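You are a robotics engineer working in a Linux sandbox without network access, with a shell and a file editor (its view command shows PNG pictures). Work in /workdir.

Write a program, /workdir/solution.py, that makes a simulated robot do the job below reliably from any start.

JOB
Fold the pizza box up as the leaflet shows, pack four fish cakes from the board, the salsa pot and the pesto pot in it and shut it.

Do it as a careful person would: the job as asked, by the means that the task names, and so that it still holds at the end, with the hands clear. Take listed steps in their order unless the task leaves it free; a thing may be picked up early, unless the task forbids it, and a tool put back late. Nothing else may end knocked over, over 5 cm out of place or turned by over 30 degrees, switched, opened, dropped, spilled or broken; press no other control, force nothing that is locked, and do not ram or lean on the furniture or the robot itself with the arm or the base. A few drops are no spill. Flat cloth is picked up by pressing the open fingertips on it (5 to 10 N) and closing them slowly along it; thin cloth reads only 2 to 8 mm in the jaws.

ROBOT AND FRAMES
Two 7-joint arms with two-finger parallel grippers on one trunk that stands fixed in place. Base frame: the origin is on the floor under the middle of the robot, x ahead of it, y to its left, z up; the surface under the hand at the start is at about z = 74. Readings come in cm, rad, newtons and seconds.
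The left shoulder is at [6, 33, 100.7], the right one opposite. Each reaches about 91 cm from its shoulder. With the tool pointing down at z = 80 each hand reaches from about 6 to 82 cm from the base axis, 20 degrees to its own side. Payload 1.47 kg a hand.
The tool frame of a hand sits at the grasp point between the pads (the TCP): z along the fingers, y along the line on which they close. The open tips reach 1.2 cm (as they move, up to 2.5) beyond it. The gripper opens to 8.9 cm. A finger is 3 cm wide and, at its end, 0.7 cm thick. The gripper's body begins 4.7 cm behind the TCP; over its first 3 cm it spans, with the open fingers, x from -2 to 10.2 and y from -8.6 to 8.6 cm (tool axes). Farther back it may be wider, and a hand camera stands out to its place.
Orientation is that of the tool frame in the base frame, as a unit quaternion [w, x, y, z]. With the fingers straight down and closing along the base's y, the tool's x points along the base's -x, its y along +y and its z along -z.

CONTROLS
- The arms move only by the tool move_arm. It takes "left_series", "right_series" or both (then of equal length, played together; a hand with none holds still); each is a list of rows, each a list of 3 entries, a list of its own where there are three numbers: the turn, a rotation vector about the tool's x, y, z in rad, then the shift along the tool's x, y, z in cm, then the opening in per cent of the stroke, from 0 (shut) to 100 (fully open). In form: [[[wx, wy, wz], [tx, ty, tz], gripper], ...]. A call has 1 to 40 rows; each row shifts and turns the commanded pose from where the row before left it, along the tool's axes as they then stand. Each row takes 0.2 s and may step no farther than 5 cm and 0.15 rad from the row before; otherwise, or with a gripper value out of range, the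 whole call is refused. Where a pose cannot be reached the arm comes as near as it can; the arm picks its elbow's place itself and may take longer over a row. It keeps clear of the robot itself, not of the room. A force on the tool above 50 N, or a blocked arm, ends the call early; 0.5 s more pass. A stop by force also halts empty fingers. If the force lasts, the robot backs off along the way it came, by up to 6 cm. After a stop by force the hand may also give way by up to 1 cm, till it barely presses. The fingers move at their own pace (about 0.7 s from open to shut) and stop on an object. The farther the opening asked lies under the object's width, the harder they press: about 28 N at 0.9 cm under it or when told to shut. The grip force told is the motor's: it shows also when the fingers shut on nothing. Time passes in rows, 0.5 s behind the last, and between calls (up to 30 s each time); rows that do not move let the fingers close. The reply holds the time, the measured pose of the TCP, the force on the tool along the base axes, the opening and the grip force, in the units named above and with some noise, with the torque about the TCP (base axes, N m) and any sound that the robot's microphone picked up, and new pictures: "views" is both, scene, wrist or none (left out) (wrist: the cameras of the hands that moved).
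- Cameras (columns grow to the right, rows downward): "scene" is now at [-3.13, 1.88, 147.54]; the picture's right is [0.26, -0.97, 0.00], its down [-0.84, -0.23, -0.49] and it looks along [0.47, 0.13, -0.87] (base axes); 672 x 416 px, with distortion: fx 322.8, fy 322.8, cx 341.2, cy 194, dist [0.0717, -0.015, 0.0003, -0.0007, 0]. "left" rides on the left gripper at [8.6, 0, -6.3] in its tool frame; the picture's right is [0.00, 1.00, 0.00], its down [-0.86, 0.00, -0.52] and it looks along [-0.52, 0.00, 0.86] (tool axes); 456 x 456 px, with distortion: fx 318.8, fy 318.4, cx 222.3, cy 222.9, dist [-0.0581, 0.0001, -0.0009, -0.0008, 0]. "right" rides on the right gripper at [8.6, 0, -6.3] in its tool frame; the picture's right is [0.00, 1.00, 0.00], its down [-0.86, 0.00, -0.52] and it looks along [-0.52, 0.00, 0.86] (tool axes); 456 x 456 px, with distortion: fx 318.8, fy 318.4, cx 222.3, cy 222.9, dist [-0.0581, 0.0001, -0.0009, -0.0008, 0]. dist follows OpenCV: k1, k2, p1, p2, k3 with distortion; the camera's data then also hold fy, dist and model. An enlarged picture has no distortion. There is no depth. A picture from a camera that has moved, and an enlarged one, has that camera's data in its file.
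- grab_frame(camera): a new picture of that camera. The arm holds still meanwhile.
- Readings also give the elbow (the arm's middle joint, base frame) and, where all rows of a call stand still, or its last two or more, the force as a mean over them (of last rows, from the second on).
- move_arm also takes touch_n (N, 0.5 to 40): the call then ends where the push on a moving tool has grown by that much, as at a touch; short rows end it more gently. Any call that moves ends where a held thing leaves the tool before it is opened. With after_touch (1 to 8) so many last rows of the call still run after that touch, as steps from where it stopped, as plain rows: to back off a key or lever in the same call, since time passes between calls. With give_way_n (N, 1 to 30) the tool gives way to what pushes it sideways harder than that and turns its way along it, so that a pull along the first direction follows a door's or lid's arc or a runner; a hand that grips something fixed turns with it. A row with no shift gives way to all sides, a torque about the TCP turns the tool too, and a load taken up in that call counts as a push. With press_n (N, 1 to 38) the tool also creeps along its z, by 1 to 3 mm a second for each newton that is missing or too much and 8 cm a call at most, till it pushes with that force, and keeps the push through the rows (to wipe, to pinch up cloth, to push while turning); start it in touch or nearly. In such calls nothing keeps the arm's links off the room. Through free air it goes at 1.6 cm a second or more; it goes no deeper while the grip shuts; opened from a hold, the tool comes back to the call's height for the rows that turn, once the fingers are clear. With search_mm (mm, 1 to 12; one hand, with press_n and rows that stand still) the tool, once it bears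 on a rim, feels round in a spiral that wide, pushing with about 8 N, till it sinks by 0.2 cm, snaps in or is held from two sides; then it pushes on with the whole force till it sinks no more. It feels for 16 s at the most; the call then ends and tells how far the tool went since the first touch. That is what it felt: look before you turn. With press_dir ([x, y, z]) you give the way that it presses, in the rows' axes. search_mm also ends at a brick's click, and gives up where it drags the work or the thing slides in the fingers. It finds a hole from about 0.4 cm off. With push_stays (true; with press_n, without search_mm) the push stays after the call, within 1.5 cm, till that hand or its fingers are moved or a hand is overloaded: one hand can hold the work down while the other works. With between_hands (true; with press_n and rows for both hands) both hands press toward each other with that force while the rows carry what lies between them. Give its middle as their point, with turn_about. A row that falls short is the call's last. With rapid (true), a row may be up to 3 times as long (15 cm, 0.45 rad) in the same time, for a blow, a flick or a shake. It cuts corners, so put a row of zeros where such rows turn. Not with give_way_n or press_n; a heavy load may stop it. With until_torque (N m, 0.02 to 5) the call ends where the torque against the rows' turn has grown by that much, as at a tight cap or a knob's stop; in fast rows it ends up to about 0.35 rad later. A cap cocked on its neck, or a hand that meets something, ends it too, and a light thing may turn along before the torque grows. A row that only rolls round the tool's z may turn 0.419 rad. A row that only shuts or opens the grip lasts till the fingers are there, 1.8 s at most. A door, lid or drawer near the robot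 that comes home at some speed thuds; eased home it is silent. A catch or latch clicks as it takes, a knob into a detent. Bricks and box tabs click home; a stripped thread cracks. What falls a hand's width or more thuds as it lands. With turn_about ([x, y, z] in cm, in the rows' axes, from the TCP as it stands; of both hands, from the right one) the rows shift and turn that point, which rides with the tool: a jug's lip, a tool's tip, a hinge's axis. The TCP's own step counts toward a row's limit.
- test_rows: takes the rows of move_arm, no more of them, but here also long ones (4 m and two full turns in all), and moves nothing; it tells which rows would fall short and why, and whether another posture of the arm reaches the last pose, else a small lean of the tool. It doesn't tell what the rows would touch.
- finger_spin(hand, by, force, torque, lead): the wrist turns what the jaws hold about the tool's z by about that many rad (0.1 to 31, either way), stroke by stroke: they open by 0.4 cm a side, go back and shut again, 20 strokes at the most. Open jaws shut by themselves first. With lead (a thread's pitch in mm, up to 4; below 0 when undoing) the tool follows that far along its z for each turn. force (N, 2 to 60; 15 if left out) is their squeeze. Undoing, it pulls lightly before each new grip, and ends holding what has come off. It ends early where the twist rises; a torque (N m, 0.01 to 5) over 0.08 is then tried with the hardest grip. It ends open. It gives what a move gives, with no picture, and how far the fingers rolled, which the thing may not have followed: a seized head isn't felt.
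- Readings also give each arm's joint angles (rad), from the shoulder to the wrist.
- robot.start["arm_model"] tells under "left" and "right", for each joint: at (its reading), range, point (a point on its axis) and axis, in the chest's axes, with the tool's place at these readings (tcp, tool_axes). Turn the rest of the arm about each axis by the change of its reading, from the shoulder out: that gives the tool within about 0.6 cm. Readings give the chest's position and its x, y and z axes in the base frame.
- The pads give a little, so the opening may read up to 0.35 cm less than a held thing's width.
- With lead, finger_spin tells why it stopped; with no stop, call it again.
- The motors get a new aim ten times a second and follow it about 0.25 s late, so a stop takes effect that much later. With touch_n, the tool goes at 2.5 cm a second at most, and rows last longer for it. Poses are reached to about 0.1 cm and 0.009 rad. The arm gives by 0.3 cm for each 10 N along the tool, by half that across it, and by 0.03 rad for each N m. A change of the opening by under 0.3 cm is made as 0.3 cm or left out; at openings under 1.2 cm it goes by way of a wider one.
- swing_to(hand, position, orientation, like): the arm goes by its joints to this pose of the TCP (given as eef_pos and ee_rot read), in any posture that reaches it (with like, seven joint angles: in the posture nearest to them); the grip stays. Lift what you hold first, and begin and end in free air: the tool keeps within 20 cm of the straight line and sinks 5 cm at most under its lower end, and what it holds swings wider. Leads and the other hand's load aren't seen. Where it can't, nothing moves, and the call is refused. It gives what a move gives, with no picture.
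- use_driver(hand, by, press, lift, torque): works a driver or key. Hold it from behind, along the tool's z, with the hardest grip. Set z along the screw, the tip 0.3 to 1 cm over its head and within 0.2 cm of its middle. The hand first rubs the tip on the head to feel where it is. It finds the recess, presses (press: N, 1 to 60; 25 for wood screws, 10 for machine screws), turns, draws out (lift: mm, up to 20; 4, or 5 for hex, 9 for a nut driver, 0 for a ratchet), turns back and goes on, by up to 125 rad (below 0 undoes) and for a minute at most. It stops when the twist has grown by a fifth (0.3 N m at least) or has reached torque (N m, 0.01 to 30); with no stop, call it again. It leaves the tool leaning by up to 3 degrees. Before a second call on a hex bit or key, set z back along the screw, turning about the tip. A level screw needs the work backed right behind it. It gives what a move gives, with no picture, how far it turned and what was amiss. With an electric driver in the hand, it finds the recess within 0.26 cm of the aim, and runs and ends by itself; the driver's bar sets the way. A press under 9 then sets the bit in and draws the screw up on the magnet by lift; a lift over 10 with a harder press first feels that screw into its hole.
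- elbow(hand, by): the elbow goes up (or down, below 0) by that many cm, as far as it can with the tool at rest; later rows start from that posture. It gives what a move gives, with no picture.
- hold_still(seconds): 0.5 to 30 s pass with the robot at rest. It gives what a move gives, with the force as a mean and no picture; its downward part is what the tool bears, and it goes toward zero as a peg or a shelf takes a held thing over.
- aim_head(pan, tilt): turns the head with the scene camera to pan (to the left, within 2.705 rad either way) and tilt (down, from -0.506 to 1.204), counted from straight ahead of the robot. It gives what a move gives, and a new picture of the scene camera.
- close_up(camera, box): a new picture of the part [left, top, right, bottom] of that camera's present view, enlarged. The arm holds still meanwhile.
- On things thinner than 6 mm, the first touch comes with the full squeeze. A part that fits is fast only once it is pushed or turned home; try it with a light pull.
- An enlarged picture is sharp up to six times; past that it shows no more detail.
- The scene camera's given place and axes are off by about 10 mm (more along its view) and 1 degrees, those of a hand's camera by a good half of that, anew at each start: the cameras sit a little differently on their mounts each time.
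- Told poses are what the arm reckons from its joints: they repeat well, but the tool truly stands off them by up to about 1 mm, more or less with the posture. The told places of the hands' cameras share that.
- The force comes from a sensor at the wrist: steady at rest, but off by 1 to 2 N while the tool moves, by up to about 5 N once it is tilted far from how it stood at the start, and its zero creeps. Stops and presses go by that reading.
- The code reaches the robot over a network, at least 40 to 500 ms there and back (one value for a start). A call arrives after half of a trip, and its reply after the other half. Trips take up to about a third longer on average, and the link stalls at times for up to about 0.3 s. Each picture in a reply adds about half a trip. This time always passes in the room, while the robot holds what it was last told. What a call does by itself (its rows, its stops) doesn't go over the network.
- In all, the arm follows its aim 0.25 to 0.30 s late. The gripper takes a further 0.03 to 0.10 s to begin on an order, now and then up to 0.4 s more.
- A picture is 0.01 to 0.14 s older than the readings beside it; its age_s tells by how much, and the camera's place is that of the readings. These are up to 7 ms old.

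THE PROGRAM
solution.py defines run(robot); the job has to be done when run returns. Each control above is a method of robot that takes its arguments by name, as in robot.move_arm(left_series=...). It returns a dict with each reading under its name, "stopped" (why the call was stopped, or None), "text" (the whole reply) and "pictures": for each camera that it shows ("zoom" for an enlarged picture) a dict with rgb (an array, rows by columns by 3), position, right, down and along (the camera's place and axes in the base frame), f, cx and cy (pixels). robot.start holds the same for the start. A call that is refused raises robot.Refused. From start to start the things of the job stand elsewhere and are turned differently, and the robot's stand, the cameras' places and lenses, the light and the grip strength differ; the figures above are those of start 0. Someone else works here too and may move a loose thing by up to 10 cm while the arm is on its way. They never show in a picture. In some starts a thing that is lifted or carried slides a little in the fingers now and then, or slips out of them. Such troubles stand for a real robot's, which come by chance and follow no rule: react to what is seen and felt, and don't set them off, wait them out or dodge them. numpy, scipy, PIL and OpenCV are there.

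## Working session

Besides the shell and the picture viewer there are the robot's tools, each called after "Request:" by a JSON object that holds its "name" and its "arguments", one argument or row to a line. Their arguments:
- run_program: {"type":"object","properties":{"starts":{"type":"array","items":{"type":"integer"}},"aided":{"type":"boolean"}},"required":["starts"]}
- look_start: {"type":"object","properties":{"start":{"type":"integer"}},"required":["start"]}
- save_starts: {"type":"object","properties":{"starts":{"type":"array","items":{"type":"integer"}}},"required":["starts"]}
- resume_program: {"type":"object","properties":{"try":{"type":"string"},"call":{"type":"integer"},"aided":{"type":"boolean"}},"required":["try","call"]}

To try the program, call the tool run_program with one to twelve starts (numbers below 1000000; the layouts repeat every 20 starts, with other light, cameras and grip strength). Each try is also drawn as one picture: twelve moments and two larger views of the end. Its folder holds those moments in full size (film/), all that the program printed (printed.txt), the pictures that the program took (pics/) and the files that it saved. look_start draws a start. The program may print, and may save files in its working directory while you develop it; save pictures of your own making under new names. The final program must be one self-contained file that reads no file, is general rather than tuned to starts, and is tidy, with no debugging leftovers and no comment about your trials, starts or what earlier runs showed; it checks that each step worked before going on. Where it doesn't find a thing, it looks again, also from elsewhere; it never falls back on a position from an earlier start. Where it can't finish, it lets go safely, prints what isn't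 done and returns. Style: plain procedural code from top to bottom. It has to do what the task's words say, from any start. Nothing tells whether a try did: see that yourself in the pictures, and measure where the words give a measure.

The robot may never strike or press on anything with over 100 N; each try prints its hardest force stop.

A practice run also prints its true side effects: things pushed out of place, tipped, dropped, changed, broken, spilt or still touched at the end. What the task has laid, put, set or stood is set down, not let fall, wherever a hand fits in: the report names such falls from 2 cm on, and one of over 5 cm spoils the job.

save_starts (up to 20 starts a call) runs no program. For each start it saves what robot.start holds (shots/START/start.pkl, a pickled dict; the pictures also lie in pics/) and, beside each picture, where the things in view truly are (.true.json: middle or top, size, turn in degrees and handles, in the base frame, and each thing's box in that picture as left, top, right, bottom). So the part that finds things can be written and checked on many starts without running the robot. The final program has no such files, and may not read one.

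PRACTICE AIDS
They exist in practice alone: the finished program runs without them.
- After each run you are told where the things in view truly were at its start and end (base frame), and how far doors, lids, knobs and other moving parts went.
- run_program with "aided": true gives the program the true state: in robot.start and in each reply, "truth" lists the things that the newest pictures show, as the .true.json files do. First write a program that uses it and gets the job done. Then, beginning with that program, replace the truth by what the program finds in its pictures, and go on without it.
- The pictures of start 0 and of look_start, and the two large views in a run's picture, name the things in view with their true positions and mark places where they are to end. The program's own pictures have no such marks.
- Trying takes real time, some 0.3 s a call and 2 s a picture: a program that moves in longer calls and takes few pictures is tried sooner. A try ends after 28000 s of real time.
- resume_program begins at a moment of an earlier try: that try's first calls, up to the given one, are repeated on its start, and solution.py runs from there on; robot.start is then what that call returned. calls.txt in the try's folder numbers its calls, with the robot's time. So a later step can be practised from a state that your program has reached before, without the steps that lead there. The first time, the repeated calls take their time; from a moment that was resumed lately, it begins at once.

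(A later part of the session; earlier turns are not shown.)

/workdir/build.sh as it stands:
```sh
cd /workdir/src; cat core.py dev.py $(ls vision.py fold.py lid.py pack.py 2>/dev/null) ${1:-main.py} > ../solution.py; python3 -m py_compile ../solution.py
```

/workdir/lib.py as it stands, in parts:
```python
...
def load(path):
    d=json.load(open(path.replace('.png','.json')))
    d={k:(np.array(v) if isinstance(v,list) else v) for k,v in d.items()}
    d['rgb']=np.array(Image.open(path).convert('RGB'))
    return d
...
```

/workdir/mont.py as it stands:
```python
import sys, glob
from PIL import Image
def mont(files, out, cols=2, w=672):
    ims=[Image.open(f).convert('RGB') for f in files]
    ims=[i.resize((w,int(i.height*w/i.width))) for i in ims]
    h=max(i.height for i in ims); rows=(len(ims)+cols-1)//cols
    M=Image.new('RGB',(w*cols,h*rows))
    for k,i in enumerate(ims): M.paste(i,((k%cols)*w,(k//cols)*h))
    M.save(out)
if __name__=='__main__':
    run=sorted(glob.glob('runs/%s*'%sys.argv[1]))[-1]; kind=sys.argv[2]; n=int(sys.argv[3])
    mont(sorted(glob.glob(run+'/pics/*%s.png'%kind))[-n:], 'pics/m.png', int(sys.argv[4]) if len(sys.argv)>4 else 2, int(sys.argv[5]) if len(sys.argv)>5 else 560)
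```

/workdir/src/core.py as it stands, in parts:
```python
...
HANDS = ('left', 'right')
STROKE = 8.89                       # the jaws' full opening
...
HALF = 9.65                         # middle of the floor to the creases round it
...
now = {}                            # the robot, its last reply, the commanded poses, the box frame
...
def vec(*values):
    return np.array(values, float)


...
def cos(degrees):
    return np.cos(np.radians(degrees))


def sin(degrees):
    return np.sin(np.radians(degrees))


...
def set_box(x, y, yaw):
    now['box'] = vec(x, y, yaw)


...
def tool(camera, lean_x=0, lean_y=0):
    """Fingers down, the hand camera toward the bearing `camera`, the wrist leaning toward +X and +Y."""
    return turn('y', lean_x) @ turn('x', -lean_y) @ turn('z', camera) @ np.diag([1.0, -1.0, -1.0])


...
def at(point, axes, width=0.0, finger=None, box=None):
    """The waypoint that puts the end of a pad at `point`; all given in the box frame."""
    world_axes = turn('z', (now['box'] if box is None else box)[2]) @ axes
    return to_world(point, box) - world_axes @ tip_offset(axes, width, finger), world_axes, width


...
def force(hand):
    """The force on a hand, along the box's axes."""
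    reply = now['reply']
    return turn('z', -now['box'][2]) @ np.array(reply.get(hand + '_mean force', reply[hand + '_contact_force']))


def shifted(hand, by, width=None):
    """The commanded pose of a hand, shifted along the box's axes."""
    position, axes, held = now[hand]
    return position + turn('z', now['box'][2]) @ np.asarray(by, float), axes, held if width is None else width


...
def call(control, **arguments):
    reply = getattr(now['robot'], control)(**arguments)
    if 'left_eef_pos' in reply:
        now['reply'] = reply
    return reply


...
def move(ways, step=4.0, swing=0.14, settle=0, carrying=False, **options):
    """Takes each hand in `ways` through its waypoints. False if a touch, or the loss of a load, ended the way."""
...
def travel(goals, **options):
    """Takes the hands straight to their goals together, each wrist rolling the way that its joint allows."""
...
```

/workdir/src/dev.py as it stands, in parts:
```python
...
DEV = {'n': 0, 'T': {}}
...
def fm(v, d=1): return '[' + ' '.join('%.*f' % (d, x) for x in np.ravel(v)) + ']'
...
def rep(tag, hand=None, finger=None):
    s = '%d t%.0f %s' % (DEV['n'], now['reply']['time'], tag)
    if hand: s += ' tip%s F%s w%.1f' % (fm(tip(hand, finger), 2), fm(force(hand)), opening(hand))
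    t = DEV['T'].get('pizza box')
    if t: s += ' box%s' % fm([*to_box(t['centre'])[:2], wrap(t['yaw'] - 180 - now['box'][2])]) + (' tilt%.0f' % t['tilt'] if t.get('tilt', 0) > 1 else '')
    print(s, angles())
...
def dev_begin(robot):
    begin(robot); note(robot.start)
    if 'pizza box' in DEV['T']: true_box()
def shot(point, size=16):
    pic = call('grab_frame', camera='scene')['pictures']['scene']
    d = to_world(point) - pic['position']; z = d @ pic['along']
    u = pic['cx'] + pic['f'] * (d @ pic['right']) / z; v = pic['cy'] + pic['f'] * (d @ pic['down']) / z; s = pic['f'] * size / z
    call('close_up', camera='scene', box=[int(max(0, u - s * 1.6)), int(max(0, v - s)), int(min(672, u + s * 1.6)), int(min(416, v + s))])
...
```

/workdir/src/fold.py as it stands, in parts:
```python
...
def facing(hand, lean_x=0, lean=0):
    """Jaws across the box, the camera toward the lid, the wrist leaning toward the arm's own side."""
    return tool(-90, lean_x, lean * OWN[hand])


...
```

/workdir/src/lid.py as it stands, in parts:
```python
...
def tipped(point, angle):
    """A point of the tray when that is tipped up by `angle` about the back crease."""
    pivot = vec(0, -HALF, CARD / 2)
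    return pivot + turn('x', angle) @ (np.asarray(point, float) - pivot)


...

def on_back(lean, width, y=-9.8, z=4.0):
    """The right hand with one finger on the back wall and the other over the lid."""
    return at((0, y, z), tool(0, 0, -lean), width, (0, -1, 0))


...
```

View /workdir/pics/m.png

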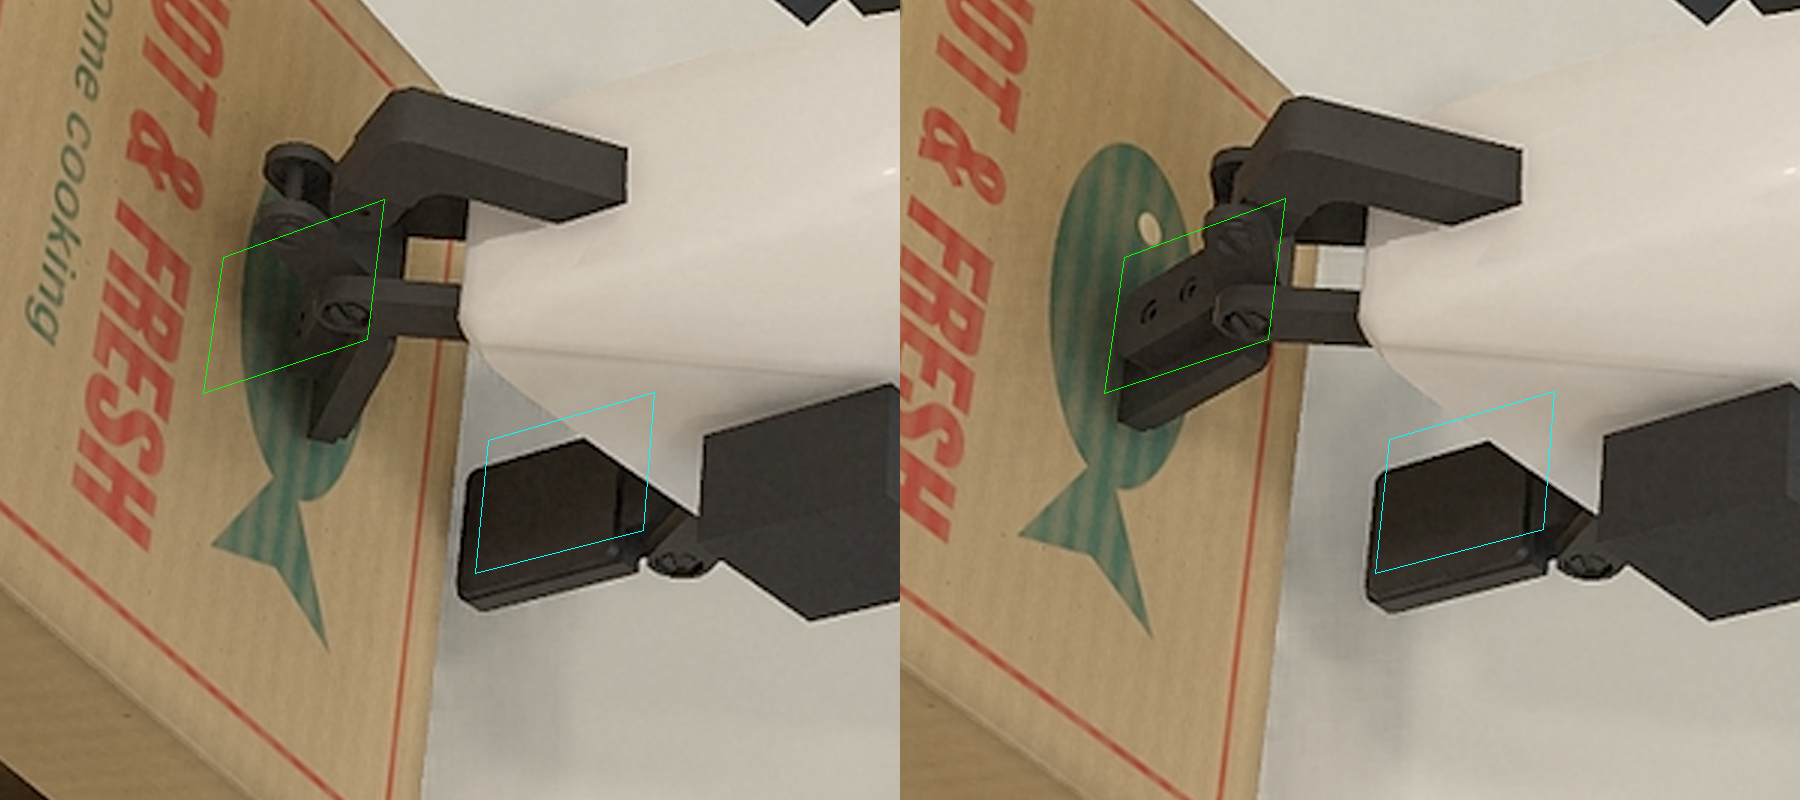

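```bash
cd /workdir
python3 - <<'EOF'
s=open('src/lid.py').read()
i=s.index('def on_back(')
s=s[:i]+'''def lid_point(lid, radius, off):
    """A point `off` over the middle plane of the lid, when that is turned by `lid` degrees from upright."""
    return vec(0, -HALF, 4.95) + radius * vec(0, sin(lid), cos(lid)) + off * vec(0, -cos(lid), sin(lid))


def on_flap(lid, flap, lean, off=0.0):
    """The left hand's shut fingers on the middle of the flap, for these angles of the lid and the flap."""
    point = lid_point(lid, 18.35, 0) + 1.8 * vec(0, sin(lid + flap), cos(lid + flap))
    return at(point + (0.35 + off) * vec(0, -cos(lid + flap), sin(lid + flap)), tool(0, 0, lean))


def shut_lid():
    def front(y, z, lean=50):
        return at((0, y, z), tool(0, 0, lean))

    def behind(point, lean, width=0.0):
        return at(point, tool(0, 0, -lean), width, (0, 1, 0))

    def astride(lid):
        """One fingertip on the lid, the other on the back wall."""
        radius = 7.3 + (lid - 68) * 0.035
        top = lid_point(lid, radius, 0.2)
        return behind(top, np.degrees(np.arccos((top[1] + 9.85) / 8.3)), 8.3)

    travel({'left': front(14, 10), 'right': behind((0, -42, 14), 50)})
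    move({'left': [front(13, 4), front(10.3, 4)], 'right': [behind((0, -38, 3.2), 55)]}, step=3)
    move({'right': [behind((0, -23, 3.2), 58)]})
    move({'right': [behind(tipped((0, -HALF - 12, -0.4), -a), 62) for a in (35, 50, 62, 74, 83, 90)]}, step=1.5, settle=2)
    rep('upright', 'right'); print('     left', fm(force('left')))
    for lids in ((8, 16), (24, 32), (40, 48), (56, 62, 68)):
        move({'right': [behind(lid_point(a, 7.3, 0.3), np.interp(a, (0, 30, 68), (62, 55, 18))) for a in lids]}, step=1, swing=0.08, settle=2)
        rep('lid %d' % lids[-1], 'right'); print('     left', fm(force('left')))
    move({'right': [behind(lid_point(68, 7.3, 0.2), 17, w) for w in (1.5, 3, 4.5, 6, 7.2, 8.3, 8.3)] + [astride(68)]}, swing=0.07, settle=2)
    rep('astride', 'right', (0, -1, 0)); print('     left', fm(force('left')))
    move({'left': [front(15, 5), front(15, 12), on_flap(68, 57, 50, 2)]})
    rep('left free', 'right', (0, -1, 0))
    for flap in (60, 82, 105):
        move({'left': [on_flap(68, flap, 55)]}, step=0.6, settle=2)
        rep('flap %d' % flap, 'left'); print('     right', fm(force('right')))
    for lid in (74, 78, 81):
        move({'left': [on_flap(lid, 103, 58)], 'right': [astride(lid)]}, step=0.6, settle=2)
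        rep('lid %d' % lid, 'left'); print('     right', fm(force('right')))
    shot((0, 2, 6), 13)
    move({'left': [shifted('left', (0, 2, 0.5))]}, step=0.6, settle=2)
    rep('let go', 'left'); print('     right', fm(force('right')))
    move({'left': [front(11, 10, 35), front(6, 10, 30)]})
    for z in (7, 6, 5.4, 5.0):
        move({'left': [front(6, z, 30)]}, step=0.6, settle=2)
        rep('press', 'left'); print('     right', fm(force('right')))
    call('hold_still', seconds=5)
    move({'right': [shifted('right', (0, -0.5, 1.5)), shifted('right', (0, -4, 8))]}, step=1)
    rep('right off', 'left')
    move({'left': [front(6, 7, 30), front(14, 14, 30)]}, step=1)
    rep('free')
'''
open('src/lid.py','w').write(s)
EOF
cat > src/x5.py <<'EOF'
def run(robot):
    dev_begin(robot); DEV['back']=1
    set_box(36.9,-6.0,0)
    for h in HANDS: now[h]=(*now[h][:2],0)
    shot((0,-8,4),18); rep('seen')
    shut_lid()
    move({'right':[shifted('right',(0,-10,3))]})
    shot((0,0,4),13); rep('seen')
    for i in range(2):
        call('hold_still',seconds=15); rep('later')
EOF
sh build.sh x5.py; sed -n 275,281p runs/052_start0/calls.txt
```

```text
275 525.9 s move_arm
276 527.2 s move_arm
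277 532.6 s move_arm
278 532.8 s grab_frame
279 533.0 s close_up
280 534.4 s move_arm
281 536.0 s move_arm
```

Request:
{"name": "resume_program", "arguments": {
  "try": "runs/052_start0",
  "call": 277,
  "aided": true
}}

```text
start 0: the program ran to its end; ended at 621 s after 34 calls; force stops 0; side effects: none; picture: runs/053_start0/film.png
truly, at the start (base frame, cm): pizza box middle [36.3, -8.8, 74.1], turned -178.0 degrees; fish cake middle [44.7, 29.6, 76.2], turned 169.0 degrees; pizza box inside top [36.3, -9.0, 74.3], turned -178.0 degrees; fish cake middle [34.0, 35.1, 76.2], turned 19.0 degrees; fish cake middle [36.8, 26.9, 76.2], turned 119.0 degrees; fish cake middle [41.9, 37.8, 76.2], turned 69.0 degrees; salsa pot middle [39.7, 18.4, 76.5], turned -161.0 degrees; pesto pot middle [47.6, 21.1, 76.5], turned -141.0 degrees; pizza box left front ear middle [47.8, 3.9, 74.1], turned to -0.0 degrees (shut 90.0, open 0.0); pizza box left side middle [48.3, -8.4, 74.1], turned to 0.0 degrees (shut 90.0, open 0.0); pizza box front wall middle [35.8, 3.2, 74.1], turned to -0.0 degrees (shut 90.0, open 0.0); pizza box wall top middle [35.7, 6.0, 74.1], turned to -0.0 degrees (shut 90.0, open 0.0); pizza box inner wall middle [35.6, 8.7, 74.1], turned to 0.0 degrees (shut 90.0, open 0.0); pizza box left back ear middle [48.8, -20.4, 74.1], turned to 0.0 degrees (shut 90.0, open 0.0); pizza box back wall middle [36.8, -20.9, 74.1], turned to -0.0 degrees (shut 90.0, open 0.0); board middle [40.8, 28.1, 74.6], turned -161.0 degrees
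truly, at the end (base frame, cm): pizza box middle [36.9, -6.0, 74.1], turned 180.0 degrees; fish cake middle [33.2, -11.7, 75.3], turned 20.0 degrees; pizza box inside top [36.9, -6.2, 74.3], turned 180.0 degrees; fish cake middle [40.6, -11.7, 75.3], turned 69.0 degrees; fish cake middle [33.2, -0.8, 75.3], turned 170.0 degrees; fish cake middle [40.5, -0.7, 75.3], turned 118.0 degrees; salsa pot middle [39.7, 18.4, 76.5], turned -161.0 degrees; pesto pot middle [47.6, 21.1, 76.5], turned -141.0 degrees; pizza box lid middle [36.8, -15.3, 86.6], turned to 57.6 degrees (shut 90.0, open 0.0); pizza box wall top middle [36.9, 3.3, 79.0], turned to 82.5 degrees (shut 90.0, open 0.0); pizza box front wall middle [36.9, 3.7, 76.6], turned to 89.4 degrees (shut 90.0, open 0.0); pizza box inner wall middle [36.9, 2.9, 76.7], turned to 96.5 degrees (shut 90.0, open 0.0); pizza box lid flap middle [36.9, -11.0, 96.8], turned to 11.3 degrees (shut 90.0, open 0.0); pizza box left lid wing middle [46.1, -13.5, 86.2], turned to 89.9 degrees (shut 90.0, open 0.0); pizza box right lid wing middle [27.7, -13.4, 86.2], turned to 92.1 degrees (shut 90.0, open 0.0); pizza box back wall middle [36.8, -17.1, 76.1], turned to 53.1 degrees (shut 90.0, open 0.0)
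truly, parts that move: pizza box left front ear turns from 90 (shut) to 0 (open) degrees: -0 at the start, -0 to -0 on the way, -0 at the end; pizza box left side turns from 90 (shut) to 0 (open) degrees: 0 at the start, 0 to 89.1 on the way, 89.1 at the end; pizza box front wall turns from 90 (shut) to 0 (open) degrees: -0 at the start, -0 to 89.5 on the way, 89.4 at the end; pizza box wall top turns from 90 (shut) to 0 (open) degrees: -0 at the start, -0 to 82.5 on the way, 82.5 at the end; pizza box inner wall turns from 90 (shut) to 0 (open) degrees: 0 at the start, 0 to 96.7 on the way, 96.5 at the end; pizza box left back ear turns from 90 (shut) to 0 (open) degrees: 0 at the start, 0 to 90.1 on the way, 87.9 at the end; pizza box back wall turns from 90 (shut) to 0 (open) degrees: -0 at the start, -0 to 90.5 on the way, 53.1 at the end; pizza box lid flap turns from 90 (shut) to 0 (open) degrees: 56.6 at the start, -9.8 to 78.6 on the way, 11.3 at the end
 0.0] bw=90 l=28 lbe=90 llw=90 rbe=90 rlw=92
     left [-0.1 2.1 0.3]
9 t548 lid 48 tip[-0.06 -4.48 9.92] F[-0.4 -2.3 1.4] w0.0 box[0.0 0.2 0.0] bw=90 l=45 lbe=90 llw=90 rbe=90 rlw=92
     left [-0.1 1.9 0.5]
10 t551 lid 68 tip[-0.05 -2.89 7.91] F[-0.8 -0.7 1.6] w0.0 box[0.0 0.2 0.0] bw=90 l=66 lbe=90 lf=57 llw=90 rlw=92
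     left [0.0 1.2 0.6]
11 t554 astride tip[-0.09 -9.84 3.12] F[-1.0 -0.9 1.7] w8.3 box[0.0 0.2 0.0] bw=90 l=67 lbe=90 lf=57 rbe=90 rlw=92
     left [0.2 0.5 0.5]
12 t556 left free tip[-0.09 -9.86 3.15] F[-0.1 -0.5 1.6] w8.3 box[0.0 0.2 0.0] bw=90 l=67 lbe=90 lf=57 llw=90 rbe=90 rlw=92
13 t558 flap 60 tip[0.07 9.06 10.97] F[-0.3 1.5 0.8] w0.0 box[0.0 0.2 0.0] bw=90 l=68 lbe=90 lf=61 rbe=90 rlw=92
     right [-0.5 -1.0 0.8]
14 t559 flap 82 tip[0.04 8.59 10.45] F[0.8 1.4 1.0] w0.0 box[-0.1 0.1 0.0] bw=86 l=73 lbe=89 lf=65 rbe=90 rlw=92
     right [-0.4 -1.3 0.5]
15 t561 flap 105 tip[0.06 8.09 10.09] F[0.0 4.1 1.7] w0.0 box[0.0 0.0 0.0] bw=85 l=74 lbe=89 lf=79 rbe=89 rlw=92
     right [-0.3 -3.3 0.2]
16 t563 lid 74 tip[0.03 8.53 8.24] F[0.3 2.4 1.1] w0.0 box[0.0 0.0 0.0] bw=86 l=81 lbe=89 lf=70 rbe=89 rlw=92
     right [-0.2 -3.0 0.6]
17 t564 lid 78 tip[-0.03 8.74 6.99] F[-0.2 3.8 2.2] w0.0 box[0.0 0.0 0.0] bw=87 l=85 lbe=89 lf=64 rbe=89 rlw=92
     right [-0.8 -3.6 -0.4]
18 t566 lid 81 tip[0.02 8.93 6.20] F[-1.2 5.4 6.6] w0.0 box[-0.1 -0.1 0.0] bw=87 l=88 lbe=89 lf=51 rbe=89 rlw=92
     right [-0.5 -4.8 -1.8]
21 t568 let go tip[0.07 10.76 6.48] F[-0.1 0.3 0.1] w0.0 box[0.0 0.0 0.0] bw=89 l=82 lbe=90 lf=50 rbe=90 rlw=92
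     right [-0.7 -0.8 0.9]
23 t572 press tip[-0.02 6.03 6.98] F[-0.1 0.4 0.5] w0.0 box[0.0 0.0 0.0] bw=89 l=86 lbe=90 lf=50 rbe=90 rlw=92
     right [-0.7 -0.6 0.0]
24 t574 press tip[0.04 6.11 6.19] F[-1.7 1.6 4.5] w0.0 box[0.0 0.0 0.0] bw=89 l=88 lbe=90 lf=35 rbe=90 rlw=92
     right [-0.6 -0.5 0.1]
25 t575 press tip[0.06 6.08 5.73] F[-2.3 1.8 7.9] w0.0 box[0.0 0.0 0.0] bw=89 l=90 lbe=90 lf=14 rbe=90 rlw=92
     right [-0.6 -0.6 0.1]
26 t576 press tip[0.07 6.02 5.50] F[-3.1 3.3 13.5] w0.0 box[0.0 0.0 0.0] bw=88 l=91 lbe=89 rbe=90 rlw=92
     right [-0.6 -1.2 0.1]
28 t584 right off tip[0.07 5.95 5.45] F[-1.8 1.7 10.8] w0.0 box[0.0 0.0 0.0] bw=87 l=92 lf=-10 llw=90 rlw=92
29 t588 free box[0.0 0.0 0.0] bw=64 l=59 lbe=88 lf=11 llw=90 rbe=89 rlw=92
32 t589 seen box[0.0 0.0 0.0] bw=53 l=58 lf=11 llw=90 rlw=92
33 t605 later box[0.0 0.0 0.0] bw=53 l=58 lf=11 llw=90 rlw=92
34 t621 later box[0.0 0.0 0.0] bw=53 l=58 lf=11 llw=90 rlw=92
```

```bash
cd /workdir && python3 - <<'EOF'
s=open('src/lid.py').read()
a=s.index('def on_flap('); b=s.index('def shut_lid')
s=s[:a]+'''def on_flap(lid, flap, lean, off=0.0):
    """The left hand's shut fingers on the middle of the flap, for these angles of the lid and the flap."""
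    point = lid_point(lid, 18.35, 0) + 2.5 * vec(0, sin(lid + flap), cos(lid + flap))
    point[1] -= np.interp(flap, (57, 80, 100), (0, 0.5, 0.7))
    return at(point + (0.2 + off) * vec(0, -cos(lid + flap), sin(lid + flap)), tool(0, 0, lean))


'''+s[b:]
a=s.index('    for flap in (60, 82, 105)'); b=s.index("    shot((0, 2, 6), 13)\n    move({'left': [shifted")
s=s[:a]+'''    for flap in (60, 75, 88, 100):
        move({'left': [on_flap(68, flap, 55)]}, step=0.6, settle=2)
        rep('flap %d' % flap, 'left'); print('     right', fm(force('right')))
    for lid in (72, 76, 79):
        move({'left': [on_flap(lid, 100, 58)]}, step=0.6, settle=2)
        rep('lid %d' % lid, 'left'); print('     right', fm(force('right')))
    for lid in (77, 81):
        move({'right': [astride(lid)]}, step=0.6, swing=0.06, settle=2)
        rep('right %d' % lid, 'left'); print('     right', fm(force('right')))
'''+s[b:]
open('src/lid.py','w').write(s)
EOF
sh build.sh x5.py
```

```text
(no output)
```

Request:
{"name": "resume_program", "arguments": {
  "try": "runs/052_start0",
  "call": 277,
  "aided": true
}}

```text
start 0: the program ran to its end; ended at 629 s after 38 calls; force stops 0; side effects: none; picture: runs/054_start0/film.png
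truly, at the start (base frame, cm): pizza box middle [36.3, -8.8, 74.1], turned -178.0 degrees; fish cake middle [44.7, 29.6, 76.2], turned 169.0 degrees; pizza box inside top [36.3, -9.0, 74.3], turned -178.0 degrees; fish cake middle [34.0, 35.1, 76.2], turned 19.0 degrees; fish cake middle [36.8, 26.9, 76.2], turned 119.0 degrees; fish cake middle [41.9, 37.8, 76.2], turned 69.0 degrees; salsa pot middle [39.7, 18.4, 76.5], turned -161.0 degrees; pesto pot middle [47.6, 21.1, 76.5], turned -141.0 degrees; pizza box left front ear middle [47.8, 3.9, 74.1], turned to -0.0 degrees (shut 90.0, open 0.0); pizza box left side middle [48.3, -8.4, 74.1], turned to 0.0 degrees (shut 90.0, open 0.0); pizza box front wall middle [35.8, 3.2, 74.1], turned to -0.0 degrees (shut 90.0, open 0.0); pizza box wall top middle [35.7, 6.0, 74.1], turned to -0.0 degrees (shut 90.0, open 0.0); pizza box inner wall middle [35.6, 8.7, 74.1], turned to 0.0 degrees (shut 90.0, open 0.0); pizza box left back ear middle [48.8, -20.4, 74.1], turned to 0.0 degrees (shut 90.0, open 0.0); pizza box back wall middle [36.8, -20.9, 74.1], turned to -0.0 degrees (shut 90.0, open 0.0); board middle [40.8, 28.1, 74.6], turned -161.0 degrees
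truly, at the end (base frame, cm): pizza box middle [36.9, -5.9, 74.1], turned 180.0 degrees; fish cake middle [33.2, -11.5, 75.3], turned 20.0 degrees; pizza box inside top [36.9, -6.0, 74.3], turned 180.0 degrees; fish cake middle [40.7, -11.5, 75.3], turned 69.0 degrees; fish cake middle [33.2, -0.6, 75.3], turned 170.0 degrees; fish cake middle [40.5, -0.5, 75.3], turned 119.0 degrees; salsa pot middle [39.7, 18.4, 76.5], turned -161.0 degrees; pesto pot middle [47.6, 21.1, 76.5], turned -141.0 degrees; pizza box wall top middle [36.9, 3.5, 79.0], turned to 82.4 degrees (shut 90.0, open 0.0); pizza box front wall middle [36.9, 3.8, 76.6], turned to 89.5 degrees (shut 90.0, open 0.0); pizza box inner wall middle [36.9, 3.1, 76.7], turned to 96.7 degrees (shut 90.0, open 0.0); pizza box lid flap middle [36.9, 2.6, 76.5], turned to 85.8 degrees (shut 90.0, open 0.0); pizza box back wall middle [36.9, -15.6, 76.6], turned to 87.5 degrees (shut 90.0, open 0.0); pizza box lid middle [36.9, -6.6, 78.7], turned to 93.9 degrees (shut 90.0, open 0.0); pizza box left back ear middle [43.9, -15.2, 76.6], turned to 89.6 degrees (shut 90.0, open 0.0); pizza box right lid wing middle [27.7, -6.3, 76.8], turned to 91.5 degrees (shut 90.0, open 0.0)
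truly, parts that move: pizza box left front ear turns from 90 (shut) to 0 (open) degrees: -0 at the start, -0 to -0 on the way, -0 at the end; pizza box left side turns from 90 (shut) to 0 (open) degrees: 0 at the start, 0 to 88.8 on the way, 88.8 at the end; pizza box front wall turns from 90 (shut) to 0 (open) degrees: -0 at the start, -0 to 89.5 on the way, 89.5 at the end; pizza box wall top turns from 90 (shut) to 0 (open) degrees: -0 at the start, -0 to 82.4 on the way, 82.4 at the end; pizza box inner wall turns from 90 (shut) to 0 (open) degrees: 0 at the start, 0 to 96.7 on the way, 96.7 at the end; pizza box left back ear turns from 90 (shut) to 0 (open) degrees: 0 at the start, 0 to 90.1 on the way, 89.6 at the end; pizza box back wall turns from 90 (shut) to 0 (open) degrees: -0 at the start, -0 to 90.5 on the way, 87.5 at the end; pizza box lid flap turns from 90 (shut) to 0 (open) degrees: 56.6 at the start, 56.6 to 99.8 on the way, 85.8 at the end
4 3.08] F[-0.2 -0.7 1.3] w8.3 box[0.0 0.2 0.0] bw=90 l=67 lbe=90 lf=57 rbe=90 rlw=92
13 t559 flap 60 tip[0.01 9.46 10.37] F[0.2 0.9 0.7] w0.0 box[0.0 0.2 0.0] bw=90 l=68 lbe=90 lf=62 rbe=90 rlw=92
     right [-0.6 -1.0 1.0]
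14 t560 flap 75 tip[-0.04 8.71 9.89] F[0.2 2.3 0.7] w0.0 box[0.0 0.1 0.0] bw=87 l=72 lbe=89 lf=75 rbe=90 rlw=92
     right [-0.4 -1.7 1.1]
15 t562 flap 88 tip[0.06 8.18 9.57] F[0.3 4.0 1.0] w0.0 box[0.0 0.0 0.0] bw=85 l=74 lbe=89 lf=83 rbe=89 rlw=92
     right [-0.4 -3.1 1.4]
16 t563 flap 100 tip[0.11 7.66 9.40] F[-0.2 5.7 1.3] w0.0 box[0.0 -0.1 0.0] bw=85 l=74 lbe=89 lf=97 rbe=89 rlw=92
     right [-0.3 -4.4 1.6]
17 t565 lid 72 tip[0.12 7.86 8.16] F[-0.1 4.7 1.5] w0.0 box[0.0 -0.2 0.0] bw=86 l=77 lbe=89 lf=99 rbe=89 rlw=92
     right [-0.6 -4.6 1.3]
18 t566 lid 76 tip[0.11 8.08 6.90] F[0.4 5.4 1.4] w0.0 box[0.0 -0.2 0.0] bw=86 l=81 lbe=89 lf=99 rbe=89 rlw=92
     right [-0.5 -4.6 1.2]
19 t568 lid 79 tip[0.08 8.16 5.92] F[0.3 5.3 0.8] w0.0 box[0.0 -0.2 0.0] bw=86 l=84 lbe=89 lf=100 rbe=89 rlw=92
     right [-0.9 -5.0 1.3]
20 t570 right 77 tip[0.05 8.16 5.91] F[-0.0 5.5 0.9] w0.0 box[-0.1 -0.3 0.0] bw=86 l=84 lbe=89 lf=98 rbe=89 rlw=92
     right [-0.3 -6.0 -1.9]
21 t571 right 81 tip[0.10 8.24 5.83] F[0.4 5.8 -1.2] w0.0 box[0.0 -0.2 0.0] bw=86 l=84 lbe=89 lf=99 rbe=89 rlw=92
     right [-0.6 -6.6 1.6]
  ! 24 stopped in row 5 (right hand): the held thing left the tool; the commanded pose is now the measured one
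25 t574 let go tip[0.01 9.88 6.40] F[-0.1 0.0 0.3] w0.0 box[0.0 0.1 0.0] bw=86 l=84 lbe=89 lf=91 rbe=89 rlw=92
     right [-0.8 -0.9 1.3]
27 t579 press tip[-0.04 5.98 6.95] F[0.3 0.3 1.2] w0.0 box[0.0 0.1 0.0] bw=87 l=87 lbe=89 lf=90 rbe=89 rlw=92
     right [-0.2 -0.5 0.3]
28 t581 press tip[-0.02 6.04 5.95] F[0.2 0.5 1.3] w0.0 box[0.0 0.1 0.0] bw=87 l=91 lbe=89 lf=88 rbe=89 rlw=92
     right [-0.2 -0.5 0.3]
29 t582 press tip[-0.02 6.02 5.36] F[0.2 0.5 1.1] w0.0 box[0.0 0.1 0.0] bw=87 l=92 lbe=90 lf=87 rbe=89 rlw=92
     right [-0.2 -0.5 0.2]
30 t583 press tip[-0.01 6.02 4.96] F[0.1 0.4 0.7] w0.0 box[0.0 0.1 0.0] bw=88 l=94 lbe=90 lf=86 rbe=89 rlw=92
     right [-0.2 -0.5 0.2]
32 t592 right off tip[-0.02 6.01 4.95] F[-0.2 0.3 0.0] w0.0 box[0.0 0.1 0.0] bw=88 l=94 lf=86 llw=90 rlw=92
33 t596 free box[0.0 0.1 0.0] bw=88 l=94 lbe=90 lf=86 rbe=89 rlw=92
36 t597 seen box[0.0 0.1 0.0] bw=88 l=94 lbe=90 lf=86 rbe=89
37 t613 later box[0.0 0.1 0.0] bw=88 l=94 lbe=90 lf=86 rbe=89
38 t629 later box[0.0 0.1 0.0] bw=88 l=94 lbe=90 lf=86 rbe=89
```

```bash
cd /workdir && python3 mont.py 054 zoom 2 2 672
```

```text
(no output)
```

View /workdir/pics/m.png

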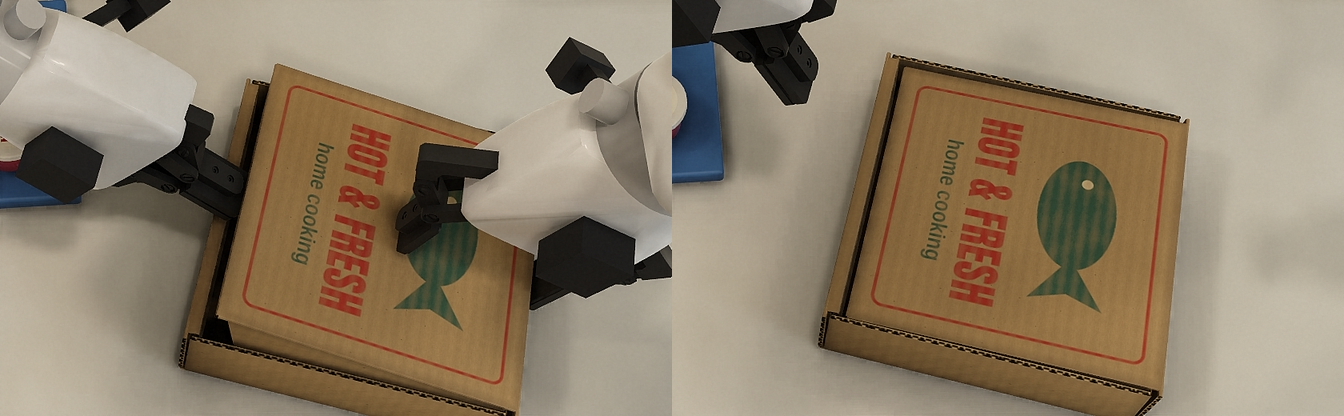

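```bash
cd /workdir && ls shots/0 shots/0/pics; python3 - <<'EOF'
import json,glob,pickle,numpy as np
for s in range(20):
    f=glob.glob('shots/%d/pics/*scene.true.json'%s)[0]; T=json.load(open(f))
    T=T if isinstance(T,list) else T.get('things',T)
    d={t['name']:t for t in T}
    st=pickle.load(open('shots/%d/start.pkl'%s,'rb'))
    b=d['pizza box']; 
    if s==0: print(b, d['board'], d['salsa pot'], d['fish cake'], sorted(d), list(st), {k:v for k,v in st['pictures']['scene'].items() if k!='rgb'}, sep='\n')
    print(s,b['centre'],b['size'],d['board']['centre'],d['board']['size'],d['fish cake']['size'],d.get('salsa pot',{}).get('size'),np.round(st['left_eef_pos']),np.round(st['right_eef_pos']),st.get('head pan, tilt'), np.round(st['chest position'],1))
EOF
```

```text
shots/0:
pics
start.pkl

shots/0/pics:
000_left.json
000_left.png
000_left.true.json
000_right.json
000_right.png
000_right.true.json
000_scene.json
000_scene.png
000_scene.true.json
{'name': 'pizza box', 'centre': [36.3, -8.8, 74.1], 'size': [19.3, 19.3, 0.3], 'yaw': -178.0, 'tilt': 0, 'foot_top_z': [74.0, 74.3], 'box': [378, 177, 464, 262]}
{'name': 'board', 'centre': [40.8, 28.1, 74.6], 'size': [17.0, 27.0, 1.2], 'yaw': -161.0, 'tilt': 0, 'foot_top_z': [74.0, 75.2], 'box': [234, 140, 340, 201]}
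{'name': 'salsa pot', 'centre': [39.7, 18.4, 76.5], 'size': [5.0, 5.0, 2.7], 'yaw': -161.0, 'tilt': 0, 'foot_top_z': [75.2, 77.9], 'box': [311, 166, 331, 186]}
{'name': 'fish cake', 'centre': [41.9, 37.8, 76.2], 'size': [5.0, 5.0, 2.1], 'yaw': 69.0, 'tilt': 0, 'foot_top_z': [75.2, 77.3], 'box': [245, 146, 265, 164]}
['board', 'fish cake', 'pesto pot', 'pizza box', 'pizza box back wall', 'pizza box front wall', 'pizza box inner wall', 'pizza box inside', 'pizza box left back ear', 'pizza box left front ear', 'pizza box left side', 'pizza box wall top', 'salsa pot']
['stopped', 'text', 'time', 'left_eef_pos', 'left_ee_rot', 'left_contact_force', 'left_ft_torque', 'left_grip_width', 'left_finger_force', 'left_joint angles', 'left_elbow', 'right_eef_pos', 'right_ee_rot', 'right_contact_force', 'right_ft_torque', 'right_grip_width', 'right_finger_force', 'right_joint angles', 'right_elbow', 'chest position', 'chest axes', 'head pan, tilt', 'pictures', 'arm_model']
{'position': array([ -3.13,   1.88, 147.54]), 'right': array([ 0.2584, -0.966 ,  0.    ]), 'down': array([-0.8432, -0.2255, -0.4879]), 'along': array([ 0.4714,  0.1261, -0.8729]), 'f': 322.8, 'cx': 341.2, 'cy': 194.0, 'fy': 322.8, 'dist': array([ 0.0717, -0.015 ,  0.0003, -0.0007,  0.    ]), 'model': 'radial', 'age_s': 0.022}
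0 [36.3, -8.8, 74.1] [19.3, 19.3, 0.3] [40.8, 28.1, 74.6] [17.0, 27.0, 1.2] [5.0, 5.0, 2.1] [5.0, 5.0, 2.7] [ 44.  45. 106.] [ 46.  -1. 102.] [0.262, 1.061] [ -0.    0.  100.7]
1 [47.9, -19.7, 74.1] [19.3, 19.3, 0.3] [44.4, 18.7, 74.6] [17.0, 27.0, 1.2] [5.0, 5.0, 2.1] [5.0, 5.0, 2.7] [ 55.  37. 102.] [ 45. -12. 103.] [0.054, 0.981] [  0.   -0.  100.7]
2 [55.9, -12.5, 74.1] [19.3, 19.3, 0.3] [50.5, 28.1, 74.6] [17.0, 27.0, 1.2] [5.0, 5.0, 2.1] [5.0, 5.0, 2.7] [ 41.  38. 105.] [ 46.  -6. 100.] [0.22, 0.944] [  0.    0.  100.7]
3 [39.4, -18.3, 74.1] [19.3, 19.3, 0.3] [42.5, 20.9, 74.6] [17.0, 27.0, 1.2] [5.0, 5.0, 2.1] [5.0, 5.0, 2.7] [ 42.  31. 102.] [ 56.  -7. 103.] [-0.148, 1.054] [ -0.   -0.  100.7]Traceback (most recent call last):
  File "<stdin>", line 9, in <module>
KeyError: 'board'
```

```bash
cd /workdir && python3 - <<'EOF'
import json,glob,pickle,numpy as np
for s in range(4,20):
    f=glob.glob('shots/%d/pics/*scene.true.json'%s)[0]; T=json.load(open(f))
    T=T if isinstance(T,list) else T.get('things',T)
    d={t['name']:t for t in T}
    st=pickle.load(open('shots/%d/start.pkl'%s,'rb'))
    b=d['pizza box']; 
    print(s,b['centre'],b['size'],d.get('board',{}).get('centre'),d['fish cake']['size'],np.round(st['left_eef_pos']),np.round(st['right_eef_pos']),st.get('head pan, tilt'),round(st['pictures']['scene']['f']),round(st['pictures']['left']['f']),st['pictures']['left']['rgb'].shape)
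EOF
ls runs/0[01]*/pics/*zoom.png | head -20; cat base.py | head -60
```

```text
4 [50.4, -31.0, 74.1] [19.3, 19.3, 0.3] None [5.0, 5.0, 2.1] [ 45.  11. 103.] [ 49. -33.  99.] [-0.161, 0.888] 355 319 (456, 456, 3)
5 [42.5, -14.2, 74.1] [19.3, 19.3, 0.3] None [5.0, 5.0, 2.1] [ 38.  27. 107.] [ 46.  -5. 100.] [-0.052, 1.021] 276 319 (456, 456, 3)
6 [39.8, -21.0, 74.1] [19.3, 19.3, 0.3] None [5.0, 5.0, 2.1] [ 43.  34. 108.] [ 44. -13. 102.] [-0.117, 1.025] 267 319 (456, 456, 3)
7 [44.4, -9.7, 74.1] [19.3, 19.3, 0.3] None [5.0, 5.0, 2.1] [ 43.  27. 107.] [ 44. -14.  98.] [-0.01, 0.934] 274 319 (456, 456, 3)
8 [42.4, -19.0, 74.1] [19.3, 19.3, 0.3] None [5.0, 5.0, 2.1] [ 40.  23. 105.] [ 44. -14. 100.] [0.014, 0.976] 280 319 (456, 456, 3)
9 [39.4, -19.6, 74.1] [19.3, 19.3, 0.3] [48.8, 19.4, 74.6] [5.0, 5.0, 2.1] [ 37.  27. 108.] [ 46.  -5. 101.] [-0.005, 0.997] 345 319 (456, 456, 3)
10 [38.4, -14.8, 74.1] [19.3, 19.3, 0.3] [44.5, 19.6, 74.6] [5.0, 5.0, 2.1] [ 38.  26. 107.] [ 45.  -9. 103.] [-0.014, 1.019] 330 319 (456, 456, 3)
11 [39.9, -17.7, 74.1] [19.3, 19.3, 0.3] [46.5, 23.6, 74.6] [5.0, 5.0, 2.1] [ 38.  26. 107.] [ 46.  -6. 101.] [0.084, 1.018] 313 319 (456, 456, 3)
12 [47.1, -17.2, 74.1] [19.3, 19.3, 0.3] None [5.0, 5.0, 2.1] [ 33.  63. 102.] [ 36. -14. 108.] [-0.14, 0.944] 355 319 (456, 456, 3)
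13 [44.5, -9.5, 74.1] [19.3, 19.3, 0.3] [55.3, 22.5, 74.6] [5.0, 5.0, 2.1] [ 51.  42. 100.] [ 45. -12. 106.] [0.012, 0.962] 295 319 (456, 456, 3)
14 [47.9, -25.5, 74.1] [19.3, 19.3, 0.3] [50.4, 10.7, 74.6] [5.0, 5.0, 2.1] [ 44.  13. 103.] [ 43. -18. 105.] [-0.106, 0.96] 361 319 (456, 456, 3)
15 [55.7, -19.2, 74.1] [19.3, 19.3, 0.3] [57.3, 22.2, 74.6] [5.0, 5.0, 2.1] [ 36.  29. 108.] [ 38. -11. 106.] [0.063, 0.89] 356 319 (456, 456, 3)
16 [47.1, -7.7, 74.1] [19.3, 19.3, 0.3] [61.0, 27.0, 74.6] [5.0, 5.0, 2.1] [ 45.  32. 102.] [ 39.  -5. 105.] [0.215, 0.955] 356 319 (456, 456, 3)
17 [47.4, -23.1, 74.1] [19.3, 19.3, 0.3] [57.2, 25.0, 74.6] [5.0, 5.0, 2.1] [ 39.  25. 107.] [ 45. -12. 103.] [0.066, 0.935] 268 319 (456, 456, 3)
18 [37.5, -16.4, 74.1] [19.3, 19.3, 0.3] [52.5, 24.0, 74.6] [5.0, 5.0, 2.1] [ 50.  33. 101.] [46. -4. 99.] [0.101, 1.016] 320 319 (456, 456, 3)
19 [38.3, -14.1, 74.1] [19.3, 19.3, 0.3] None [5.0, 5.0, 2.1] [ 46.  45. 108.] [46. -6. 99.] [0.063, 1.018] 327 319 (456, 456, 3)
runs/004_start3/pics/003_zoom.png
runs/004_start3/pics/004_zoom.png
runs/004_start3/pics/005_zoom.png
runs/004_start3/pics/006_zoom.png
runs/004_start3/pics/007_zoom.png
runs/004_start3/pics/008_zoom.png
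runs/004_start3/pics/009_zoom.png
runs/005_start3/pics/011_zoom.png
runs/005_start3/pics/023_zoom.png
runs/005_start3/pics/025_zoom.png
runs/006_start16/pics/011_zoom.png
runs/006_start16/pics/024_zoom.png
runs/007_start16/pics/015_zoom.png
runs/007_start16/pics/017_zoom.png
runs/007_start16/pics/025_zoom.png
runs/007_start16/pics/038_zoom.png
import numpy as np, json, pickle
from scipy.spatial.transform import Rotation as Rot
A=lambda *a: np.array(a,float)
def rx(d): return Rot.from_euler('x',d,degrees=True).as_matrix()
def ry(d): return Rot.from_euler('y',d,degrees=True).as_matrix()
def rz(d): return Rot.from_euler('z',d,degrees=True).as_matrix()
DOWN=np.diag([-1.,1,-1])
S={}
LOG=open('log.txt','w')
def log(*a):
    print(*a,file=LOG,flush=True)
def pose(h):
    r=S['r']; q=r[h+'_ee_rot']; return np.array(r[h+'_eef_pos'],float), Rot.from_quat([q[1],q[2],q[3],q[0]]).as_matrix()
def sync(h): S[h]=pose(h)
def init(robot):
    S['robot']=robot; S['r']=robot.start; S['n']=0; S['T']={}
    for h in ('left','right'):
        sync(h); S['g'+h]=min(100,max(0,robot.start[h+'_grip_width']/8.89*100))
    note(robot.start)
def note(r):
    for t in r.get('truth') or []: S['T'][t['name'].replace('pizza box ','')]=t
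def angles():
    return ' '.join('%s=%.0f'%(''.join(w[0] for w in t['name'].split()[2:]),t['now']) for t in sorted(S['r'].get('truth') or [],key=lambda t:t['name']) if 'now' in t and abs(t['now'])>0.5)
def call(name,**k):
    r=getattr(S['robot'],name)(**k); S['n']+=1
    if 'left_eef_pos' in r: S['r']=r
    else: S['r']=dict(S['r'],truth=r.get('truth'))
    note(r); log('#',S['n'],name,{a:b for a,b in k.items() if 'series' not in a}); log(r['text']); log(angles())
    return r
def setbox(c,yaw): S['c']=A(c[0],c[1],74.0); S['B']=rz(yaw)
def W(p): return S['c']+S['B']@np.asarray(p,float)
def Lc(p): return S['B'].T@(np.asarray(p,float)-S['c'])
def tipd(g):
    w=g/100*8.89/2
    return np.interp(g,[0,25,50,75,100],[2.5,2.45,2.25,1.85,1.2])
def tcp(tip,R,off):
    "box-frame tool point -> world TCP pose"
    Rw=S['B']@R
    return W(tip)-Rw@np.asarray(off,float),Rw
def mkrows(h,way,step,turn):
    p,R=S[h]; g=S['g'+h]; out=[]
    for p1,R1,g1 in way:
        rv=Rot.from_matrix(R.T@R1).as_rotvec()
        n=int(max(1,np.ceil(np.linalg.norm(p1-p)/step-1e-6),np.ceil(np.linalg.norm(rv)/turn-1e-6)))
        for i in range(n):
            Ri=R@Rot.from_rotvec(rv*i/n).as_matrix()
            out.append([[float(x) for x in rv/n],[float(x) for x in Ri.T@(p1-p)/n],float(g+(g1-g)*(i+1)/n)])
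        p,R,g=p1,R1,g1
    return out,(p,R),g
def move(left=None,right=None,step=4.0,turn=0.14,views='none',**k):
    rows={}
    for h,way in (('left',left),('right',right)):
        if way: rows[h],S[h],S['g'+h]=mkrows(h,way,step,turn)
    n=max(len(v) for v in rows.values())
    for h,v in rows.items(): v+= [[[0,0,0],[0,0,0],v[-1][2]]]*(n-len(v))
    for i in range(0,n,40):
        kk={h+'_series':v[i:i+40] for h,v in rows.items()}
        if i+40>=n and views!='none': kk['views']=views
        r=call('move_arm',**kk,**k)
        short=[l for l in r['text'].split('\n') if 'short by' in l or 'out of reach' in l]
```

```bash
cd /workdir && cat > src/x5.py <<'EOF'
import pickle
def run(robot):
    dev_begin(robot)
    pics=[]
    travel({'right': at((0,-42,24),facing('right')), 'left': at((0,30,24),tool(0))})
    r=call('aim_head',pan=0.0,tilt=1.0); pics.append(('scene',r['pictures']['scene']))
    for y in (-28,-10,8): shot((0,y,0),17)
    shot((0,-8,0),27)
    for p,roll in (((0,10,24),90),((4,2,24),0),((0,-8,24),-90)):
        travel({'left':at(p,tool(roll),STROKE)},settle=2)
        call('grab_frame',camera='left')
    print(now['box'])
EOF
sh build.sh x5.py
```

```text
(no output)
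```

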